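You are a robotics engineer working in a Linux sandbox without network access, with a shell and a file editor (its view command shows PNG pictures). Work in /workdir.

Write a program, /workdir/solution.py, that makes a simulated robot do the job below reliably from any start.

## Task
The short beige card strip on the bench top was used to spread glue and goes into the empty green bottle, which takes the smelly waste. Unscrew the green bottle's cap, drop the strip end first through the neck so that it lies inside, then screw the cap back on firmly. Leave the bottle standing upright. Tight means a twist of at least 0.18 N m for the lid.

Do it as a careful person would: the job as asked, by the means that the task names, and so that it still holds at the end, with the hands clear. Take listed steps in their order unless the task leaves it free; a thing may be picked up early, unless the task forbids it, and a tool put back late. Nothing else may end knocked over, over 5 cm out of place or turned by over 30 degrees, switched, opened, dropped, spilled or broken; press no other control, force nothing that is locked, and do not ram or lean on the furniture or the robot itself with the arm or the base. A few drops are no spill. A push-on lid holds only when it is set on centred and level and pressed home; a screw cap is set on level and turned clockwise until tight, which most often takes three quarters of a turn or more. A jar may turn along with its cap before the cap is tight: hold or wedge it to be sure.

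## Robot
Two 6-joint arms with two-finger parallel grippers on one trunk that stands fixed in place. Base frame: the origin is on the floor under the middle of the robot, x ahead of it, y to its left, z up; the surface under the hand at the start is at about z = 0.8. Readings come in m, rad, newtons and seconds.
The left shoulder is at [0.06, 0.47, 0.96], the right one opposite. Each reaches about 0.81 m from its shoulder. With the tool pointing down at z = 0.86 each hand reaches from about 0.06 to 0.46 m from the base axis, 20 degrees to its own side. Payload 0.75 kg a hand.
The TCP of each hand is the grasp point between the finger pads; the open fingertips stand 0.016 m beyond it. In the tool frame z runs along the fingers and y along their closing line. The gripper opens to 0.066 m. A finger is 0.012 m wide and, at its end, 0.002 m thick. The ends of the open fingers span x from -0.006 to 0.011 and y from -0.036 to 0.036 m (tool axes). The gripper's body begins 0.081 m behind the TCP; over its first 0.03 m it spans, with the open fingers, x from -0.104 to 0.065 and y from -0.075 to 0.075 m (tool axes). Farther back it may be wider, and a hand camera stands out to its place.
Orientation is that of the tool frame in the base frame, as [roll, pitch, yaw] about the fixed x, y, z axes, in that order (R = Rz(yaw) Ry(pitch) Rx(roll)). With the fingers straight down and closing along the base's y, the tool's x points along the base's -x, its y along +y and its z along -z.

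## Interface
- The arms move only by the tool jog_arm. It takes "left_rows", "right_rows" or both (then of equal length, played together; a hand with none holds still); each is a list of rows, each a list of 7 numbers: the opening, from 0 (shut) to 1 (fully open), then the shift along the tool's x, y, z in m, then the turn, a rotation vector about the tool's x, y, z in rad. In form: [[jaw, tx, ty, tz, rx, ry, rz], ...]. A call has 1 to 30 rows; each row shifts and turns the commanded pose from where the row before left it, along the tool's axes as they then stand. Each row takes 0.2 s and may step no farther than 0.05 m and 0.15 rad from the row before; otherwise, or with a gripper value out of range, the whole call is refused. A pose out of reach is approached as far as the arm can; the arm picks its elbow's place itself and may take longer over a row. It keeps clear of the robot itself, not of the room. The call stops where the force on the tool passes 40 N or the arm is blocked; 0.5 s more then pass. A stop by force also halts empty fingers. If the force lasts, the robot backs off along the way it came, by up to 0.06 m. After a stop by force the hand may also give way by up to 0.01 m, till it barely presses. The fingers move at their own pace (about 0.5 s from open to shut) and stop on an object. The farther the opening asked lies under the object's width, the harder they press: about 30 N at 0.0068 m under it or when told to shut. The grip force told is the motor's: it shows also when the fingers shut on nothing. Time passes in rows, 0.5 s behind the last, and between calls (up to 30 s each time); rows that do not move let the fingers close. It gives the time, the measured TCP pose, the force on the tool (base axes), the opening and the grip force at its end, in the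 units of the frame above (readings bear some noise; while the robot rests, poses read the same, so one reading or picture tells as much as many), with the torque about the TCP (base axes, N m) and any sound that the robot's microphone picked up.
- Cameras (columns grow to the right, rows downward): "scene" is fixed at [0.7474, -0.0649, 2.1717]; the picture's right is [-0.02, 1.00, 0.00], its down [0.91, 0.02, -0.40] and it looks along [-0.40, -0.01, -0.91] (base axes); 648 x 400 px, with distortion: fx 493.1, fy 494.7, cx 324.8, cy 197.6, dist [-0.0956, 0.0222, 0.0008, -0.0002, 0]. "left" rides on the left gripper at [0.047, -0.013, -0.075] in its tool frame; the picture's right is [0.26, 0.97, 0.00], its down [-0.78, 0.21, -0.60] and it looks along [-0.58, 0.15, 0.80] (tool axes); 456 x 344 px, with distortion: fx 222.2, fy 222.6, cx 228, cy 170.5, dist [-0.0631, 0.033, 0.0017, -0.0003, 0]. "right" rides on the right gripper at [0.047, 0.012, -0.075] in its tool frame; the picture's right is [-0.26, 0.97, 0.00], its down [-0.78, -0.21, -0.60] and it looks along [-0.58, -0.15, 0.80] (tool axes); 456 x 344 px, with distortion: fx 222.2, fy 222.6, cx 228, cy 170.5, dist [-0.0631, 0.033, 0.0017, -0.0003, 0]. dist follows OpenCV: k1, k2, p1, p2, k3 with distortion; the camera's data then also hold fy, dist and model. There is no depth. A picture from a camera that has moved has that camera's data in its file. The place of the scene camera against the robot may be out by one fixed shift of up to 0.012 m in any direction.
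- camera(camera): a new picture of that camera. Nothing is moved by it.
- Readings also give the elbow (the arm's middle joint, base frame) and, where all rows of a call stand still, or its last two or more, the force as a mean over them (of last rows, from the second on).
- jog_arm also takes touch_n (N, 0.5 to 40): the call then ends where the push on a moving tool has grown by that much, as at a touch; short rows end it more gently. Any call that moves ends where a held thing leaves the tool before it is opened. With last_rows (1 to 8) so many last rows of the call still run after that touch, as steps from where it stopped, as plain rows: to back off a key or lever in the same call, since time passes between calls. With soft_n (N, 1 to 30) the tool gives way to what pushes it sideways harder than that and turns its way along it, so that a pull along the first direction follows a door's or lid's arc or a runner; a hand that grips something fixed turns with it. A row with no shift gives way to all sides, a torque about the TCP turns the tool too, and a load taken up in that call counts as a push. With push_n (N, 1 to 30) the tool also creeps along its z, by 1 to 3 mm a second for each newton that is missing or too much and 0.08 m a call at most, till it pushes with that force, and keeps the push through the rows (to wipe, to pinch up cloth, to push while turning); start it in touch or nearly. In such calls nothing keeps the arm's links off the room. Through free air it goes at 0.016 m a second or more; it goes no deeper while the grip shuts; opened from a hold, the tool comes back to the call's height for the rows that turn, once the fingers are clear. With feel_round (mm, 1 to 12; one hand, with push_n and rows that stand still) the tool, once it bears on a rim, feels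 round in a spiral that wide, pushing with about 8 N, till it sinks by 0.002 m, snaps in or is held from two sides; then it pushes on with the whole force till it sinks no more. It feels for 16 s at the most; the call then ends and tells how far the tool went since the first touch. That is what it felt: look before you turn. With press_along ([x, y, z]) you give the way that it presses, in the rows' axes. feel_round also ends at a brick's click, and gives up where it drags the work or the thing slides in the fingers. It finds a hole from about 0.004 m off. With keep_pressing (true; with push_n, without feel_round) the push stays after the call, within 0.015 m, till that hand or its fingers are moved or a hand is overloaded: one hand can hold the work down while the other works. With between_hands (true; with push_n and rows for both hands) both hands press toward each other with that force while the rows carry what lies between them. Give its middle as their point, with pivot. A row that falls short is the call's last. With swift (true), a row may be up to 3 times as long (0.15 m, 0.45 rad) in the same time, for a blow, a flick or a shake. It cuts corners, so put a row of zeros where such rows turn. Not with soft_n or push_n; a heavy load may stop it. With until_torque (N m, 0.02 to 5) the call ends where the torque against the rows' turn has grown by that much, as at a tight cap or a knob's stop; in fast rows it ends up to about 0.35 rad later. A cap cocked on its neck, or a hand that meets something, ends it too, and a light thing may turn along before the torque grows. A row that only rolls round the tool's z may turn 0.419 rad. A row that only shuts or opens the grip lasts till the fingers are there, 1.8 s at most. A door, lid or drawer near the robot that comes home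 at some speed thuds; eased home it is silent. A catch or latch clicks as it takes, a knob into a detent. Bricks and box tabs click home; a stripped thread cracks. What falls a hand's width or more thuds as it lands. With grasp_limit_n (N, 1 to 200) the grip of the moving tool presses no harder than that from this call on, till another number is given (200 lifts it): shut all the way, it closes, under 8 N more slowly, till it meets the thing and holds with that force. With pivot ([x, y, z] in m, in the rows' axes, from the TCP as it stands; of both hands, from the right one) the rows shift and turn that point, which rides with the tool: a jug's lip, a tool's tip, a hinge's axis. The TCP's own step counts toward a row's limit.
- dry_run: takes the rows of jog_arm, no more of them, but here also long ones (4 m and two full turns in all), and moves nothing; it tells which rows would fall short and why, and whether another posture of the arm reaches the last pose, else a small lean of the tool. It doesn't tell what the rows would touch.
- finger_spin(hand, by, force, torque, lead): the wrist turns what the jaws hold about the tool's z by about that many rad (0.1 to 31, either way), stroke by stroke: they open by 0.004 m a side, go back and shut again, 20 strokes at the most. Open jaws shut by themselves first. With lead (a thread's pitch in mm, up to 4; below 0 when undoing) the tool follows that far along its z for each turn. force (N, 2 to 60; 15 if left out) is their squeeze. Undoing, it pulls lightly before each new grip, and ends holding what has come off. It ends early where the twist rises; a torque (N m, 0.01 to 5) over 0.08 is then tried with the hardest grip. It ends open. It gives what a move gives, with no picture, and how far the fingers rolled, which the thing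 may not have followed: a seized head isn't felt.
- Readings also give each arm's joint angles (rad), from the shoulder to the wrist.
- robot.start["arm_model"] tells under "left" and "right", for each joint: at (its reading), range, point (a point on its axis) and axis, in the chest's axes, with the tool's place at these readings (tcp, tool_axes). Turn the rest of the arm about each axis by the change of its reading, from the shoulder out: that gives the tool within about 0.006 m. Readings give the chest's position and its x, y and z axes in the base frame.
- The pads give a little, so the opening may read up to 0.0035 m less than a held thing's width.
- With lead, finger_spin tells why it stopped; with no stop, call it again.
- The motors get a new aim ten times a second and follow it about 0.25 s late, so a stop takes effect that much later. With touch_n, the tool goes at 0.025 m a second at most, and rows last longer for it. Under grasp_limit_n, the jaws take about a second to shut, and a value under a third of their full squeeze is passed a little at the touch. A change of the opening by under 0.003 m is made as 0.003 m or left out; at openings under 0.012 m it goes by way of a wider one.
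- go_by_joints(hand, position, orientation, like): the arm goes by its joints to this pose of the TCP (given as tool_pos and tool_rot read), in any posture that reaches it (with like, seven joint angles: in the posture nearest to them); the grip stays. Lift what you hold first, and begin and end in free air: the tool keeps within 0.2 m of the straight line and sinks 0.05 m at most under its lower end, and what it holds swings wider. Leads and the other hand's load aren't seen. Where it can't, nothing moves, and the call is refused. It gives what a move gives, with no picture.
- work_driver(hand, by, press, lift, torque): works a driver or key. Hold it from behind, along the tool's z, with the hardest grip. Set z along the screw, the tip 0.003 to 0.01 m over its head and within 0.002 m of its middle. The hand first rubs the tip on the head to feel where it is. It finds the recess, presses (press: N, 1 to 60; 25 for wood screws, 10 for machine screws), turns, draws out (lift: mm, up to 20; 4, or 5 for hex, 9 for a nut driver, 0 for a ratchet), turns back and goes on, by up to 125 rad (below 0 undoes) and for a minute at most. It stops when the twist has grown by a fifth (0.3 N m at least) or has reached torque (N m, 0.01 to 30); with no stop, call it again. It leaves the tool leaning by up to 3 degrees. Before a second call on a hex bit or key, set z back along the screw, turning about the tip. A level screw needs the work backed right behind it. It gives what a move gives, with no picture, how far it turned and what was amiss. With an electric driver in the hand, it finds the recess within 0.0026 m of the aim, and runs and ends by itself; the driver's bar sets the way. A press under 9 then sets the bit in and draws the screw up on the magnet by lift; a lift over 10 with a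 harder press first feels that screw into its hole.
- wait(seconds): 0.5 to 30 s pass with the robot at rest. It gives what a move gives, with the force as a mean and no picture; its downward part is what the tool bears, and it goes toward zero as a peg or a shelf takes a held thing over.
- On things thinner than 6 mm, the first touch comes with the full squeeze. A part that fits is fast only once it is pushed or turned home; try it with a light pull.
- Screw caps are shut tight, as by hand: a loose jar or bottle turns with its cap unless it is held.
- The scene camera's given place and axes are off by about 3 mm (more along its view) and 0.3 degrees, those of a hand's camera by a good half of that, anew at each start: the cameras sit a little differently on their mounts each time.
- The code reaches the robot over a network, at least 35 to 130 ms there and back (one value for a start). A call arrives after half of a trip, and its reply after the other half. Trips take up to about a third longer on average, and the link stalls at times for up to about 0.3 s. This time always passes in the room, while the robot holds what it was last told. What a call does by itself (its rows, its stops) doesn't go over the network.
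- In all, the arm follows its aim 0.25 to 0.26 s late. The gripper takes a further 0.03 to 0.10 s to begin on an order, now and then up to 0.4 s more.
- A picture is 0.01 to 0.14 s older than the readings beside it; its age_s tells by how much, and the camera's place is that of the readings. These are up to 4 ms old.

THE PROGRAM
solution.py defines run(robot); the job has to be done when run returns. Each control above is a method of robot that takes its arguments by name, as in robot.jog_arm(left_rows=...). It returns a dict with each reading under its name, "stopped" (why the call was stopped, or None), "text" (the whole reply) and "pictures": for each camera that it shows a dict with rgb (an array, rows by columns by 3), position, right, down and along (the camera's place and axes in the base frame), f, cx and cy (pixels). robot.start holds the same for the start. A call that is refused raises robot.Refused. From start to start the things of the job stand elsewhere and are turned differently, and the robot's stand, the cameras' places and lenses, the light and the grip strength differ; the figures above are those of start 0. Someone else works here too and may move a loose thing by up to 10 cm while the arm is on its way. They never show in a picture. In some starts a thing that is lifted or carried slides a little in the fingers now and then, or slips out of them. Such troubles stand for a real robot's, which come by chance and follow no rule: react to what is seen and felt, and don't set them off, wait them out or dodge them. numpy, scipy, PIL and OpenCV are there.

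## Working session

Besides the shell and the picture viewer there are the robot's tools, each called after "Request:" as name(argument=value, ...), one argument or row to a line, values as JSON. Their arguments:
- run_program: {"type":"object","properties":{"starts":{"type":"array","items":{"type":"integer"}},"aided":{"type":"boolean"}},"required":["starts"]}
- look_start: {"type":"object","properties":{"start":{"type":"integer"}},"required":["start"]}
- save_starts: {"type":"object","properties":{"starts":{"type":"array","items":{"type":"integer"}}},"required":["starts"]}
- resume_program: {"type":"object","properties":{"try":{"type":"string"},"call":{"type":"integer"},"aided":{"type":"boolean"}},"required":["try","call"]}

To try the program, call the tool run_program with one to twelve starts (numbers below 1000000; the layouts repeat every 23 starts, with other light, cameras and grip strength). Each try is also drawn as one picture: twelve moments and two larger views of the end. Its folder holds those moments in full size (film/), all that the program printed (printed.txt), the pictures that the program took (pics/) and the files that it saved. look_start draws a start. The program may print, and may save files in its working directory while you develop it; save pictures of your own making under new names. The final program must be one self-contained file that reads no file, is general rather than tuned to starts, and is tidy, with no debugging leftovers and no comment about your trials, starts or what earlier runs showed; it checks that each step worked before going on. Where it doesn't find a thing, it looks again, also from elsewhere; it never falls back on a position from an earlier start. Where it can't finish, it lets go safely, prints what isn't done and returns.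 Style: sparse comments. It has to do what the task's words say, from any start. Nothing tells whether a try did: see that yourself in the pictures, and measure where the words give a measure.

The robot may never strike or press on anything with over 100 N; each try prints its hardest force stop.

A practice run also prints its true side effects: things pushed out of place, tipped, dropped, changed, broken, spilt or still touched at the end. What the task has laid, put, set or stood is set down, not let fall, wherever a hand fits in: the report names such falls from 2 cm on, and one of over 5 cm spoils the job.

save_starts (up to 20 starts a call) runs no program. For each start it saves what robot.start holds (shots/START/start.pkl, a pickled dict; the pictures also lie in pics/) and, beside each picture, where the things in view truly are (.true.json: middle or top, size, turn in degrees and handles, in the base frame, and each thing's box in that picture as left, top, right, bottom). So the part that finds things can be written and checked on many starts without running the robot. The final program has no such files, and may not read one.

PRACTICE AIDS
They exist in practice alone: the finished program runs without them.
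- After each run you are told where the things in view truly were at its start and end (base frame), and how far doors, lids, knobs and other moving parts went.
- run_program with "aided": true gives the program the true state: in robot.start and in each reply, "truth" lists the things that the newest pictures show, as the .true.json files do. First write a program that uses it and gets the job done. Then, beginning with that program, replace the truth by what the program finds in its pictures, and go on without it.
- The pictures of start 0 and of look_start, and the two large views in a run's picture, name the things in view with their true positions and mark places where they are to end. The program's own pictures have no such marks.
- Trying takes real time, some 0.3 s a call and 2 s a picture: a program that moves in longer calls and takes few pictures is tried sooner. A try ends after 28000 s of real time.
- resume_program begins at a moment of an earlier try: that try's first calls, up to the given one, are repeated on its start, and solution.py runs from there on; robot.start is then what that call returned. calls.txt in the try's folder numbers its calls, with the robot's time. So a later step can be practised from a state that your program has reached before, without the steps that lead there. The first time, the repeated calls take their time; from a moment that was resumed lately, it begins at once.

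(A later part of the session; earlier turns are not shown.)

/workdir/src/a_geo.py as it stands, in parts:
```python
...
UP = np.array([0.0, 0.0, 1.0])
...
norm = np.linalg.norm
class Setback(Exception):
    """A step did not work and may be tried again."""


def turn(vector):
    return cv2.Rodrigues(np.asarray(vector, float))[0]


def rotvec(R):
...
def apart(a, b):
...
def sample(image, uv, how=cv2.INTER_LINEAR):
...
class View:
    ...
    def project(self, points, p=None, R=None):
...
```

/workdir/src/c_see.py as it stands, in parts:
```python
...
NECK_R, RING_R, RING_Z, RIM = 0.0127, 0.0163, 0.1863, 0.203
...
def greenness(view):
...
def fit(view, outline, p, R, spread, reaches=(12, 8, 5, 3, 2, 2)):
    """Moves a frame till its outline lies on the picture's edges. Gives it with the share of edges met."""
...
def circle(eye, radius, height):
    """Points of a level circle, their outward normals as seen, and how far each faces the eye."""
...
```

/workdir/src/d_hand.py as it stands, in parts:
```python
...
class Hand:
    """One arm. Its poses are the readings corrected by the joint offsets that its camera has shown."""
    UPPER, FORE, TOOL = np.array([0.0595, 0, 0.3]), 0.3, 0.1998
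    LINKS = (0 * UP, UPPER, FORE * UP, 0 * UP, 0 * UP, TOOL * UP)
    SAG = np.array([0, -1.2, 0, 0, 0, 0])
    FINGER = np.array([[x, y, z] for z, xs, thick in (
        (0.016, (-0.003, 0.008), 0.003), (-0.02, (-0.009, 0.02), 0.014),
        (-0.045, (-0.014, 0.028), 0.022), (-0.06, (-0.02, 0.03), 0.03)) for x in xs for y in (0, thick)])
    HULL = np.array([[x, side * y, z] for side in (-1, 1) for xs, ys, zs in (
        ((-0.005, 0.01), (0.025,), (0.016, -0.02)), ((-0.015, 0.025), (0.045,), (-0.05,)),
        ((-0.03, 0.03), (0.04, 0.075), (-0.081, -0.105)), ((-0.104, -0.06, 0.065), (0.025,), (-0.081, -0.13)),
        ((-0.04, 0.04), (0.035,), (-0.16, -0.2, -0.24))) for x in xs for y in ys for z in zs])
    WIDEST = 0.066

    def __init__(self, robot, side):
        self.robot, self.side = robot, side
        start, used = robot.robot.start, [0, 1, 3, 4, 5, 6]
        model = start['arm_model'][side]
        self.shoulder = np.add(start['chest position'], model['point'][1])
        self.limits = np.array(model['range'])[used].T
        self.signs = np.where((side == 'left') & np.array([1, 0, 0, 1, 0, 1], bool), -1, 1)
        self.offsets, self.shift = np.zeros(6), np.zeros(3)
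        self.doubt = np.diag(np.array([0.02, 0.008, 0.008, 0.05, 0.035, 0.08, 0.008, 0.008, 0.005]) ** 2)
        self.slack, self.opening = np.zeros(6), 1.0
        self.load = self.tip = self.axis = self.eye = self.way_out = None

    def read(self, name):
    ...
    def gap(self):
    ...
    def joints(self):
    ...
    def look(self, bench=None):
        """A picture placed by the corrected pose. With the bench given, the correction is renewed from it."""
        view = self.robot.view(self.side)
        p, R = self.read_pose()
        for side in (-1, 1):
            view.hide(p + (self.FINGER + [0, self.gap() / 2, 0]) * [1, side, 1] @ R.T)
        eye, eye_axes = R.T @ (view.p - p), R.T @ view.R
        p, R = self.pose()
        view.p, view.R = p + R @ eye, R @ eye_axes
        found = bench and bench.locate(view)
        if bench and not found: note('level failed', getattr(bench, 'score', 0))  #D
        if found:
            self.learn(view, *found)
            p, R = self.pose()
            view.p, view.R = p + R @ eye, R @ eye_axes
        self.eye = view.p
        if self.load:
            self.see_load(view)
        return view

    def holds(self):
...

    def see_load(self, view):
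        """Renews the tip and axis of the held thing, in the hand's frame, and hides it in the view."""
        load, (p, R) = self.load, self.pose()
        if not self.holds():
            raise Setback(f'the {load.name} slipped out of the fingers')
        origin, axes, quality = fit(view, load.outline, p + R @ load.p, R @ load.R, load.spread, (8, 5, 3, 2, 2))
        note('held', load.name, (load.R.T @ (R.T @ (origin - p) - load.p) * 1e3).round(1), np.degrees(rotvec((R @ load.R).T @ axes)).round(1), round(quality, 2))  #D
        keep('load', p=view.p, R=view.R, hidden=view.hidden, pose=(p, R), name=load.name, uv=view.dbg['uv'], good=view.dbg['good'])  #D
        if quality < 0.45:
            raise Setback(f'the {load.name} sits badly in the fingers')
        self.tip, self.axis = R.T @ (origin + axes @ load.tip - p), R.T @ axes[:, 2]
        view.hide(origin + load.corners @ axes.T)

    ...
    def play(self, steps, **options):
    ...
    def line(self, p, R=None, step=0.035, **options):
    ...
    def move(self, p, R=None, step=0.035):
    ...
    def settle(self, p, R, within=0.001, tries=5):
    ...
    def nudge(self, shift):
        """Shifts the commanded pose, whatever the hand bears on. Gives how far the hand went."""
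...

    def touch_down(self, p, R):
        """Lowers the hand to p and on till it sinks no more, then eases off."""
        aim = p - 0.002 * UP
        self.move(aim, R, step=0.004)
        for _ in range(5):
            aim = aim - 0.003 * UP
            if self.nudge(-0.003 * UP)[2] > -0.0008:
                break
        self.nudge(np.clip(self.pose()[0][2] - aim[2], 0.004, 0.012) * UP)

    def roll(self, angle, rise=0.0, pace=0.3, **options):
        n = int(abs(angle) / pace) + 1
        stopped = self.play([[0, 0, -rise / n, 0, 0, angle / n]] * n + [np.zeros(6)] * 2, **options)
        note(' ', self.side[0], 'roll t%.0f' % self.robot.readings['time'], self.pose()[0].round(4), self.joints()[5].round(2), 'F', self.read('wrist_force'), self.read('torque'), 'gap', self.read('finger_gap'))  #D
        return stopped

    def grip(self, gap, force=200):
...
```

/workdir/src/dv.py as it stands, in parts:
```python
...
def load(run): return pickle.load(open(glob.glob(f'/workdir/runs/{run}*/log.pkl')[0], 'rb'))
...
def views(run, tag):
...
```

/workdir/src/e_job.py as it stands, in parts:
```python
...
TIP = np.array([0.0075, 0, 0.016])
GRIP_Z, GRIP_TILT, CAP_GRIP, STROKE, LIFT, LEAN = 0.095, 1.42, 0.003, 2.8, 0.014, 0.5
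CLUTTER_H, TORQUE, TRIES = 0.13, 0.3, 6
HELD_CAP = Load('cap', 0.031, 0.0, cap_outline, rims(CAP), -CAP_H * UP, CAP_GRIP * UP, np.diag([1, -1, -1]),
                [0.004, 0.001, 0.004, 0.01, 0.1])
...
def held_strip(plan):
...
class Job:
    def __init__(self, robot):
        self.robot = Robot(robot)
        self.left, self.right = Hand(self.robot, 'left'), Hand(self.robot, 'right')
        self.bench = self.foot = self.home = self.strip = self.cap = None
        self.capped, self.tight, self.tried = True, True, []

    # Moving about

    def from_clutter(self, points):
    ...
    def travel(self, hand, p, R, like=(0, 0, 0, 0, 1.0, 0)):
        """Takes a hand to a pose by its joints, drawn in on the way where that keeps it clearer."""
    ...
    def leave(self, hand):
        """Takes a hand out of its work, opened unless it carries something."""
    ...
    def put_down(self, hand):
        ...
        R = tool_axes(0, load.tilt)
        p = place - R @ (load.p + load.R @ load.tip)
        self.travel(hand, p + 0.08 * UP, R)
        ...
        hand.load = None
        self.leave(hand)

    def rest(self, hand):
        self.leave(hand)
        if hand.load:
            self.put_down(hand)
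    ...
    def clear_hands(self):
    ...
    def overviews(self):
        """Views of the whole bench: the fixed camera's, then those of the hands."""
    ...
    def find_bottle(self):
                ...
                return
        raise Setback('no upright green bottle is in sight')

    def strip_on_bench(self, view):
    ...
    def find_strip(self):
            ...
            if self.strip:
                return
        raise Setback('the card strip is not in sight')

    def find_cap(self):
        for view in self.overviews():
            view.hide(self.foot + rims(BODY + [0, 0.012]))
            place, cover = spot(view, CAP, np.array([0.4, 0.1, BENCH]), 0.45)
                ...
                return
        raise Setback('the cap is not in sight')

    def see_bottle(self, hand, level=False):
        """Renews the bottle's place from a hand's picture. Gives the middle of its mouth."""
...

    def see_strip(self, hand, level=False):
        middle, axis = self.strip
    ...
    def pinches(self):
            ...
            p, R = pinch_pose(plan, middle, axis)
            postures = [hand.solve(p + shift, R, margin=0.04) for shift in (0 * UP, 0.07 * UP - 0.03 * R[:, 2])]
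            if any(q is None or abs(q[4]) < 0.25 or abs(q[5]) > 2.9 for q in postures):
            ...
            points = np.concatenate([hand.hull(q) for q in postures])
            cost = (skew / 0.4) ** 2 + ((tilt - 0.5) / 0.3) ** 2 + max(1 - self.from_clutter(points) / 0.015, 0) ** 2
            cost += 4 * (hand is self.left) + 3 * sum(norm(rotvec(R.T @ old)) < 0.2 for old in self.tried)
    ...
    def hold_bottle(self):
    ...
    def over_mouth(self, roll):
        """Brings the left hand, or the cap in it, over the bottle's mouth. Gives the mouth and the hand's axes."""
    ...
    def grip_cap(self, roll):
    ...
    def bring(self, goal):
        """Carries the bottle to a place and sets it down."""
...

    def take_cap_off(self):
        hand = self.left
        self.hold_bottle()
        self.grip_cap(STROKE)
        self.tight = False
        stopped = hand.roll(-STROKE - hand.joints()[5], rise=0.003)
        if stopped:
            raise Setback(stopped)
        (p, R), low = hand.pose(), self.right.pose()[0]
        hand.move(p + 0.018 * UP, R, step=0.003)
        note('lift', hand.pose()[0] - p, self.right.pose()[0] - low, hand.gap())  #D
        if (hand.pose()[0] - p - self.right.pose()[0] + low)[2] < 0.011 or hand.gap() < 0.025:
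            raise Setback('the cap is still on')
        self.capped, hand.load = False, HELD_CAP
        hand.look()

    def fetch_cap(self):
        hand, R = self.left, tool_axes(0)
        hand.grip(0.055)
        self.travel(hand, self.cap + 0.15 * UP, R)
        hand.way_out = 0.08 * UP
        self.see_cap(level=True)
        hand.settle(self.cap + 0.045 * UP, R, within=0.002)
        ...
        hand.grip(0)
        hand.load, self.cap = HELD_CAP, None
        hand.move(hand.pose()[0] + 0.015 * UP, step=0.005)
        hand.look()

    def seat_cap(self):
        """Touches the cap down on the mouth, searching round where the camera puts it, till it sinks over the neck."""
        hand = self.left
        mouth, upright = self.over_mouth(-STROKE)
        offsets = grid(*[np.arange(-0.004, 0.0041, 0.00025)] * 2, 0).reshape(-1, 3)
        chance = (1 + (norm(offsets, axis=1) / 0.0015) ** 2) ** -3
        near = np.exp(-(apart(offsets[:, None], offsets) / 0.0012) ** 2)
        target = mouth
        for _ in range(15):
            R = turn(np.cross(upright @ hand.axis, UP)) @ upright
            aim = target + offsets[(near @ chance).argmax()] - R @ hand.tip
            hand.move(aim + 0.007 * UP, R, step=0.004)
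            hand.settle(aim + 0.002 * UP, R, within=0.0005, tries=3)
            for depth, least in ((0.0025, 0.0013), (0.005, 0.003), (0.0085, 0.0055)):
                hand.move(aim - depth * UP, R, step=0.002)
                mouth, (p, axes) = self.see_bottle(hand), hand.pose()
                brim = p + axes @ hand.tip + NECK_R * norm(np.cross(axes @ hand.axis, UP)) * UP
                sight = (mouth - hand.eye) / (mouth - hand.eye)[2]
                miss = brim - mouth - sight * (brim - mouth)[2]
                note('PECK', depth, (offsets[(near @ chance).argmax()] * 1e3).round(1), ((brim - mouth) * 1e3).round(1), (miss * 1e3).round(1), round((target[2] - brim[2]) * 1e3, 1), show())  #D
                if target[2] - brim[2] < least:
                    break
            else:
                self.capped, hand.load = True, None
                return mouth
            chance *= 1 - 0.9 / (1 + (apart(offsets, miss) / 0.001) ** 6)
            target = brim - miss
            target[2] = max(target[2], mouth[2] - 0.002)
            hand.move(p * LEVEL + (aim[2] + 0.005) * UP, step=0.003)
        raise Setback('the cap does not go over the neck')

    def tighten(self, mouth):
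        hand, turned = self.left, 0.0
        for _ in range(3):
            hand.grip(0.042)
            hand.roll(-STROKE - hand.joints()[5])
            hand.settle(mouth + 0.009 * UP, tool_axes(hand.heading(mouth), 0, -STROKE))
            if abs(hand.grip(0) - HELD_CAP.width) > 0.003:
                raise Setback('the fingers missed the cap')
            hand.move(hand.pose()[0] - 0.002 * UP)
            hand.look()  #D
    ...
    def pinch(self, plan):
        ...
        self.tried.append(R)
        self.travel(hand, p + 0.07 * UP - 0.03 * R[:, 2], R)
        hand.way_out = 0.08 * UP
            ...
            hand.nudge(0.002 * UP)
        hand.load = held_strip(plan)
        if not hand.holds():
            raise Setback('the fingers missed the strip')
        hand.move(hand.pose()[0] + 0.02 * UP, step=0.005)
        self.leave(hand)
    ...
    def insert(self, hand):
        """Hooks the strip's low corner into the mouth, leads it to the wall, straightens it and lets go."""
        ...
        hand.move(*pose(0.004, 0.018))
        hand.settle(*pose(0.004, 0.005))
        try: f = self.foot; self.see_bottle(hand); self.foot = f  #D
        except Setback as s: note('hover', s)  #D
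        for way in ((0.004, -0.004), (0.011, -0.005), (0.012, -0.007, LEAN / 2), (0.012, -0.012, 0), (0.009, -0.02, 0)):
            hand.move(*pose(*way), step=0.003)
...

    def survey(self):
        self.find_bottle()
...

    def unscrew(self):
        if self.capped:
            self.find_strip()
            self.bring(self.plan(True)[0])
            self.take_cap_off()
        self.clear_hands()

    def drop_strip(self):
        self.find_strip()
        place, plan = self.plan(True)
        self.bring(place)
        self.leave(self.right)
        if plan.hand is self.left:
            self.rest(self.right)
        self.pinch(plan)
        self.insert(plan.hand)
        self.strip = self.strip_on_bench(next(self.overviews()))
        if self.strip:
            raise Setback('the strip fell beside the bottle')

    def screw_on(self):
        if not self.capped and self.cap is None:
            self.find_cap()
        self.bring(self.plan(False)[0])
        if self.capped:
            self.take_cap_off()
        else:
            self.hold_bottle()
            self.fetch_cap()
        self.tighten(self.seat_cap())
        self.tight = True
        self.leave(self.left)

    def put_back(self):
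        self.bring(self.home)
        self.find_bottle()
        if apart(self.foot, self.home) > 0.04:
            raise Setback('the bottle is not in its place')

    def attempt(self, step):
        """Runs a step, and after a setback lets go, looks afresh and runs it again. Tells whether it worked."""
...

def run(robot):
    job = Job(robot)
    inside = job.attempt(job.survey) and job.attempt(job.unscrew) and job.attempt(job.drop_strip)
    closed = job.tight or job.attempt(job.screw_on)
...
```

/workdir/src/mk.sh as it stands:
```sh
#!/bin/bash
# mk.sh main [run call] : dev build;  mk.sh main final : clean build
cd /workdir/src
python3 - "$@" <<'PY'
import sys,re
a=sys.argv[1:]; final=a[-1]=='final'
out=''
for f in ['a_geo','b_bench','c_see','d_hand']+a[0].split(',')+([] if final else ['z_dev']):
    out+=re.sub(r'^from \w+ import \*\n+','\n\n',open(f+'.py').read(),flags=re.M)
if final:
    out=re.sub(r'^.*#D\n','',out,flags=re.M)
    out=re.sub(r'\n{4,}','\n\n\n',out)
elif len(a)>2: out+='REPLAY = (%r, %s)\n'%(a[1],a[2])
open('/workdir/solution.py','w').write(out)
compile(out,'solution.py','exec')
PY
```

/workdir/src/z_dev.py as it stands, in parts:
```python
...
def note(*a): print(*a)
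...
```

```bash
cd /workdir/src; cp e_job.py e_job_old.py; cp d_hand.py /tmp/d_hand_old.py; python3 - <<'E'
import re
def sub(f, a, b):
    s=open(f).read(); assert s.count(a)==1,(f,a,s.count(a)); open(f,'w').write(s.replace(a,b))
def between(f, a, b, new):
    s=open(f).read(); i=s.index(a); j=s.index(b,i); open(f,'w').write(s[:i]+new+s[j:])
sub('a_geo.py','''    """A step did not work and may be tried again."""
''','''    """A step did not work and may be tried again."""


class Lost(Setback):
    """A thing is in none of the views."""
''')
D='d_hand.py'
sub(D,"((-0.005, 0.01), (0.025,), (0.016, -0.02)), ((-0.015, 0.025), (0.045,), (-0.05,)),",
      "((-0.005, 0.01), (0.023,), (0.016,)), ((-0.01, 0.02), (0.034,), (-0.02,)), ((-0.015, 0.025), (0.045,), (-0.05,)),")
sub(D,"""        origin, axes, quality = fit(view, load.outline, p + R @ load.p, R @ load.R, load.spread, (8, 5, 3, 2, 2))
""","""        fits = [fit(view, load.outline, p + R @ load.p, R @ turn([0, pitch, 0]) @ load.R, load.spread, (8, 5, 3, 2, 2))
                for pitch in (0, 0.1, -0.1)]
        note('   fits', [(round(np.degrees(rotvec((R @ load.R).T @ f[1])[1]), 1), round(f[2], 2)) for f in fits])  #D
        origin, axes, quality = max(fits, key=lambda f: f[2])
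""")
between(D,"    def touch_down","    def roll",'''    def touch_down(self, p, R):
        """Lowers the hand toward p till it sinks no more, then eases off."""
        aim = p + 0.003 * UP
        self.move(aim, R, step=0.004)
        for _ in range(8):
            if self.read('wrist_force')[2] > 18:
                break
            aim = aim - 0.0025 * UP
            if self.nudge(-0.0025 * UP)[2] > -0.0007 and self.pose()[0][2] - aim[2] > 0.006:
                break
        self.nudge(np.clip(self.pose()[0][2] - aim[2], 0.003, 0.012) * UP)

''')
E_='e_job.py'
sub(E_,"LIFT, LEAN = 0.095, 1.42, 0.003, 2.8, 0.014, 0.5","LIFT, LEAN, SLANT = 0.095, 1.42, 0.003, 2.8, 0.014, 0.5, 0.35")
sub(E_,"0.13, 0.3, 6","0.13, 0.3, 8")
sub(E_,"self.capped, self.tight, self.tried = True, True, []","self.capped, self.tight, self.upset, self.tried = True, True, True, []")
sub(E_,"raise Setback('no upright green bottle is in sight')","raise Lost('no upright green bottle is in sight')")
sub(E_,"raise Setback('the card strip is not in sight')","raise Lost('the card strip is not in sight')")
sub(E_,"""    def find_cap(self):
""","""    def find_cap(self):
        \"\"\"Finds the cap on the bench, or else takes it to be on the bottle.\"\"\"
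""")
sub(E_,"        raise Setback('the cap is not in sight')\n","""        self.capped = True

    def refresh(self):
        if self.upset:
            self.find_bottle()
            if not self.capped and self.cap is None:
                self.find_cap()
            self.upset = False
""")
sub(E_,"for shift in (0 * UP, 0.07 * UP - 0.03 * R[:, 2])]","for shift in (0 * UP, 0.025 * UP - 0.05 * R[:, 2], 0.08 * UP)]")
sub(E_,"max(1 - self.from_clutter(points) / 0.015, 0) ** 2","max(1.5 - self.from_clutter(points) / 0.01, 0) ** 2")
sub(E_,"self.travel(hand, p + 0.07 * UP - 0.03 * R[:, 2], R)","self.travel(hand, p + 0.025 * UP - 0.05 * R[:, 2], R)")
sub(E_,"""        self.leave(hand)
        hand.look()
        self.tried.pop()
""","""        self.leave(hand)
        if not hand.load:
            raise Setback('the strip slipped out of the fingers')
        self.tried.pop()
""")
sub(E_,"""        hand.load = held_strip(plan)
        if not hand.holds():
            raise Setback('the fingers missed the strip')
""","""        if not hand.take(held_strip(plan)):
            raise Setback('the fingers missed the strip')
""")
sub(D,"""    def see_load(self""","""    def take(self, load):
        self.load, self.tip = load, load.p + load.R @ load.tip
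        return self.holds()

    def see_load(self""")
sub(D,"self.load = self.tip = self.axis = self.eye = self.way_out = None","self.load = self.tip = self.way_out = None")
sub(D,"        self.eye = view.p\n","")
sub(D,"self.tip, self.axis = R.T @ (origin + axes @ load.tip - p), R.T @ axes[:, 2]","self.tip = R.T @ (origin + axes @ load.tip - p)")
sub(D,"Renews the tip and axis of the held thing","Renews the tip of the held thing")
sub(E_,"p = place - R @ (load.p + load.R @ load.tip)","p = place - R @ hand.tip")
between(E_,"    def take_cap_off","    def fetch_cap",'''    def take_cap_off(self):
        hand = self.left
        self.hold_bottle()
        self.grip_cap(STROKE)
        self.tight = False
        if not hand.take(HELD_CAP):
            self.capped = False
            raise Lost('the cap is not in sight')
        hand.load = None
        hand.move(hand.pose()[0] + 0.002 * UP)
        stopped = hand.roll(-STROKE - hand.joints()[5], rise=0.004)
        if stopped:
            raise Setback(stopped)
        (p, R), low = hand.pose(), self.right.pose()[0]
        hand.move(p + 0.018 * UP, R, step=0.003)
        note('lift', hand.pose()[0] - p, self.right.pose()[0] - low, hand.gap())  #D
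        if (hand.pose()[0] - p - self.right.pose()[0] + low)[2] < 0.011 or hand.gap() < 0.025:
            raise Setback('the cap is still on')
        self.capped = False
        hand.take(HELD_CAP)

''')
sub(E_,"""        hand.load, self.cap = HELD_CAP, None
""","""        self.cap = None
        if not hand.take(HELD_CAP):
            raise Setback('the fingers missed the cap')
""")
between(E_,"    def seat_cap","    def tighten",'''    def seat_cap(self):
        """Sets the cap on aslant, draws it till its low side hooks on the neck, and levels it under a light push."""
        hand, tip = self.left, self.left.tip
        mouth, level = self.over_mouth(0.4 - STROKE)
        aside = level[:, 1]

        def pose(offset, height, lean):
            R = turn(lean * np.cross(UP, aside)) @ level
            return mouth + offset * aside + height * UP - R @ tip, R

        def height():
            p, R = hand.pose()
            return (p + R @ tip - mouth)[2]

        def tell(tag):  #D
            p, R = hand.pose(); c = p + R @ tip - mouth  #D
            note('AT', tag, np.round(np.array([c @ np.cross(aside, UP), c @ aside, c[2]]) * 1e3, 1), hand.read('wrist_force'))  #D

        for _ in range(4):
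            tip = tip if norm(hand.tip - tip) < 0.004 else hand.tip
            hand.move(*pose(0.005, 0.014, SLANT))
            hand.settle(*pose(0.005, 0.008, SLANT), tries=2)
            hand.move(*pose(0.005, -0.001, SLANT), step=0.002)
            downward = dict(push_n=2, press_along=list(-hand.pose()[1][2]))
            hand.play([np.zeros(6)] * 4, **downward)
            landed = height()
            tell('landed')  #D
            hand.line(*pose(-0.005, height(), SLANT), step=0.0015, **downward)
            tell('slid')  #D
            hand.line(*pose(-0.003, height(), 0), step=0.0015, push_n=2)
            tell('level')  #D
            hand.roll(0.6, pace=0.1, push_n=3)
            tell('turned')  #D
            if height() < max(landed - 0.004, -0.007) and hand.holds():
                self.capped, hand.load = True, None
                return mouth
            hand.move(hand.pose()[0] + 0.014 * UP, step=0.003)
            hand.move(*pose(0, 0.014, 0))
            mouth = self.see_bottle(hand)
        raise Setback('the cap does not go over the neck')

''')
between(E_,"        hand.settle(*pose(0.004, 0.005))\n","        for way in",'''        self.see_neck(hand)
        hand.settle(*pose(0.004, 0.005))
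''')
sub(E_,"""        hand.look()
        hand.grip(0.04)
""","""        self.see_neck(hand)
        hand.grip(0.04)
""")
sub(E_,"""    def see_strip(self""","""    def see_neck(self, hand):
        view = hand.look()
        points, _, facing = circle(view.p - self.foot, NECK_R, RIM - 0.008)
        note('neck', sample(greenness(view), view.project(self.foot + points[None, facing > 0.2])).mean().round(2))  #D
        if sample(greenness(view), view.project(self.foot + points[None, facing > 0.2])).mean() < 0.35:
            raise Setback('the bottle is not under the strip')

    def see_strip(self""")
between(E_,"    def survey","def run(robot)",'''    def unscrew(self):
        self.refresh()
        if self.capped:
            self.find_strip()
            self.bring(self.plan(True)[0])
            self.take_cap_off()
        self.clear_hands()
        if self.cap is None:
            raise Setback('the cap slipped out of the fingers')

    def drop_strip(self):
        self.refresh()
        self.find_strip()
        place, plan = self.plan(True)
        self.bring(place)
        self.leave(self.right)
        if plan.hand is self.left:
            self.rest(self.right)
        self.pinch(plan)
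        self.insert(plan.hand)
        self.strip = self.strip_on_bench(next(self.overviews()))
        if self.strip:
            raise Setback('the strip fell beside the bottle')

    def screw_on(self):
        self.refresh()
        self.bring(self.plan(False)[0])
        if self.capped:
            self.take_cap_off()
        else:
            self.hold_bottle()
            self.fetch_cap()
        self.tighten(self.seat_cap())
        self.tight = True
        self.leave(self.left)

    def put_back(self):
        self.refresh()
        self.bring(self.home)
        self.find_bottle()
        if apart(self.foot, self.home) > 0.04:
            raise Setback('the bottle is not in its place')

    def attempt(self, step):
        """Runs a step till it works or a thing is lost. Tells whether it worked."""
        for _ in range(TRIES):
            note('=====', step.__name__, _)  #D
            try:
                step()
                return True
            except Setback as setback:
                print(f'Setback in {step.__name__}: {setback}')
                self.upset = True
                if isinstance(setback, Lost):
                    break
        return False


''')
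sub(E_,"job.attempt(job.survey) and ","")
E
./mk.sh e_job && python3 /tmp/t5.py 2>&1 | sed 's/np.float64//g; s/array//g' | paste - - | cut -c1-190
```

```text
0 plan 2.2 ('right', ([ 0.99, -0.1 , -0.  ]), (0.0), 0.52) [0.35  0.147 0.8  ] [0.264 0.16  0.8  ]	      hold True R 0.66 L 0.37 1.1s
1 plan 3.5 ('right', ([ 0.54, -0.84, -0.  ]), (0.45), 0.52) [0.467 0.112 0.8  ] [0.37 0.12 0.8 ]	      hold True R 0.67 L 0.47 0.9s
2 plan 2.2 ('right', ([0.45, 0.89, 0.  ]), (0.0), 0.52) [0.389 0.198 0.8  ] [0.302 0.16  0.8  ]	      hold True R 0.68 L 0.39 0.8s
3 plan 0.7 ('right', ([ 0.47,  0.88, -0.  ]), (0.15), 0.52) [0.312 0.097 0.8  ] [0.312 0.097 0.8  ]	      hold True R 0.62 L 0.45 1.0s
4 plan 0.1 ('right', ([-0.07,  1.  , -0.  ]), (0.0), 0.52) [0.25  0.159 0.8  ] [0.25  0.159 0.8  ]	      hold True R 0.66 L 0.36 1.0s
5 plan 3.1 ('right', ([-0.19,  0.98,  0.  ]), (0.0), 0.66) [0.388 0.281 0.8  ] [0.31 0.18 0.8 ]	      hold False R 0.70 L 0.38 0.6s
6 plan 6.6 ('right', ([ 0.17, -0.98,  0.  ]), (0.6), 0.8) [0.302 0.038 0.8  ] [0.252 0.14  0.8  ]	      hold True R 0.64 L 0.38 1.0s
7 plan 2.0 ('right', ([ 0.33,  0.95, -0.  ]), (0.0), 0.52) [0.363 0.266 0.8  ] [0.312 0.14  0.8  ]	      hold False R 0.66 L 0.42 0.6s
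8 plan 7.6 ('left', ([ 0.31, -0.95, -0.  ]), (0.45), 0.52) [0.353 0.153 0.8  ] [0.298 0.08  0.8  ]	      hold True R 0.60 L 0.46 0.5s
9 plan 2.2 ('right', ([ 0.96, -0.28, -0.  ]), (0.0), 0.4) [0.403 0.086 0.8  ] [0.3  0.16 0.8 ]	      hold True R 0.67 L 0.39 0.7s
10 plan 0.9 ('right', ([ 0.28,  0.96, -0.  ]), (-0.15), 0.52) [0.361 0.089 0.8  ] [0.361 0.089 0.8  ]	      hold True R 0.63 L 0.49 0.7s
11 plan 2.2 ('right', ([ 0.93, -0.37, -0.  ]), (0.0), 0.52) [0.479 0.224 0.8  ] [0.35 0.12 0.8 ]	      hold False R 0.66 L 0.45 0.7s
12 plan 2.2 ('right', ([0.03, 1.  , 0.  ]), (0.0), 0.52) [0.416 0.278 0.8  ] [0.33 0.14 0.8 ]	      hold False R 0.67 L 0.43 0.7s
13 plan 2.4 ('right', ([ 0.73, -0.68,  0.  ]), (0.0), 0.52) [0.464 0.296 0.8  ] [0.346 0.12  0.8  ]	      hold False R 0.66 L 0.45 0.6s
14 plan 2.0 ('right', ([ 0.66, -0.75,  0.  ]), (0.0), 0.52) [0.464 0.057 0.8  ] [0.362 0.12  0.8  ]	      hold True R 0.66 L 0.46 0.6s
15 plan 2.9 ('right', ([ 0.26,  0.97, -0.  ]), (-0.3), 0.66) [0.348 0.21  0.8  ] [0.316 0.14  0.8  ]	      hold True R 0.66 L 0.42 0.5s
16 plan 2.1 ('right', ([ 0.03,  1.  , -0.  ]), (0.0), 0.52) [0.441 0.25  0.8  ] [0.356 0.12  0.8  ]	      hold False R 0.66 L 0.46 0.8s
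17 plan 4.4 ('right', ([-0.36,  0.93,  0.  ]), (-0.45), 0.52) [0.402 0.26  0.8  ] [0.318 0.14  0.8  ]	      hold False R 0.66 L 0.42 0.5s
18 plan 4.9 ('right', ([ 0.12,  0.99, -0.  ]), (-0.75), 0.66) [0.39  0.116 0.8  ] [0.39  0.116 0.8  ]	      hold True R 0.67 L 0.48 0.6s
19 plan 1.8 ('right', ([0.02, 1.  , 0.  ]), (0.0), 0.52) [0.421 0.093 0.8  ] [0.35 0.12 0.8 ]	      hold True R 0.66 L 0.45 0.7s
20 plan 2.9 ('right', ([ 0.89, -0.45,  0.  ]), (0.3), 0.52) [0.471 0.146 0.8  ] [0.342 0.12  0.8  ]	      hold True R 0.65 L 0.45 0.6s
21 plan 6.6 ('left', ([ 0.56, -0.83, -0.  ]), (0.0), 0.52) [0.453 0.206 0.8  ] [0.294 0.1   0.8  ]	      hold False R 0.62 L 0.44 0.4s
22 plan 2.1 ('right', ([0., 1., 0.]), (0.0), 0.52) [0.468 0.12  0.8  ] [0.32 0.14 0.8 ]	      hold True R 0.66 L 0.42 0.6s
```

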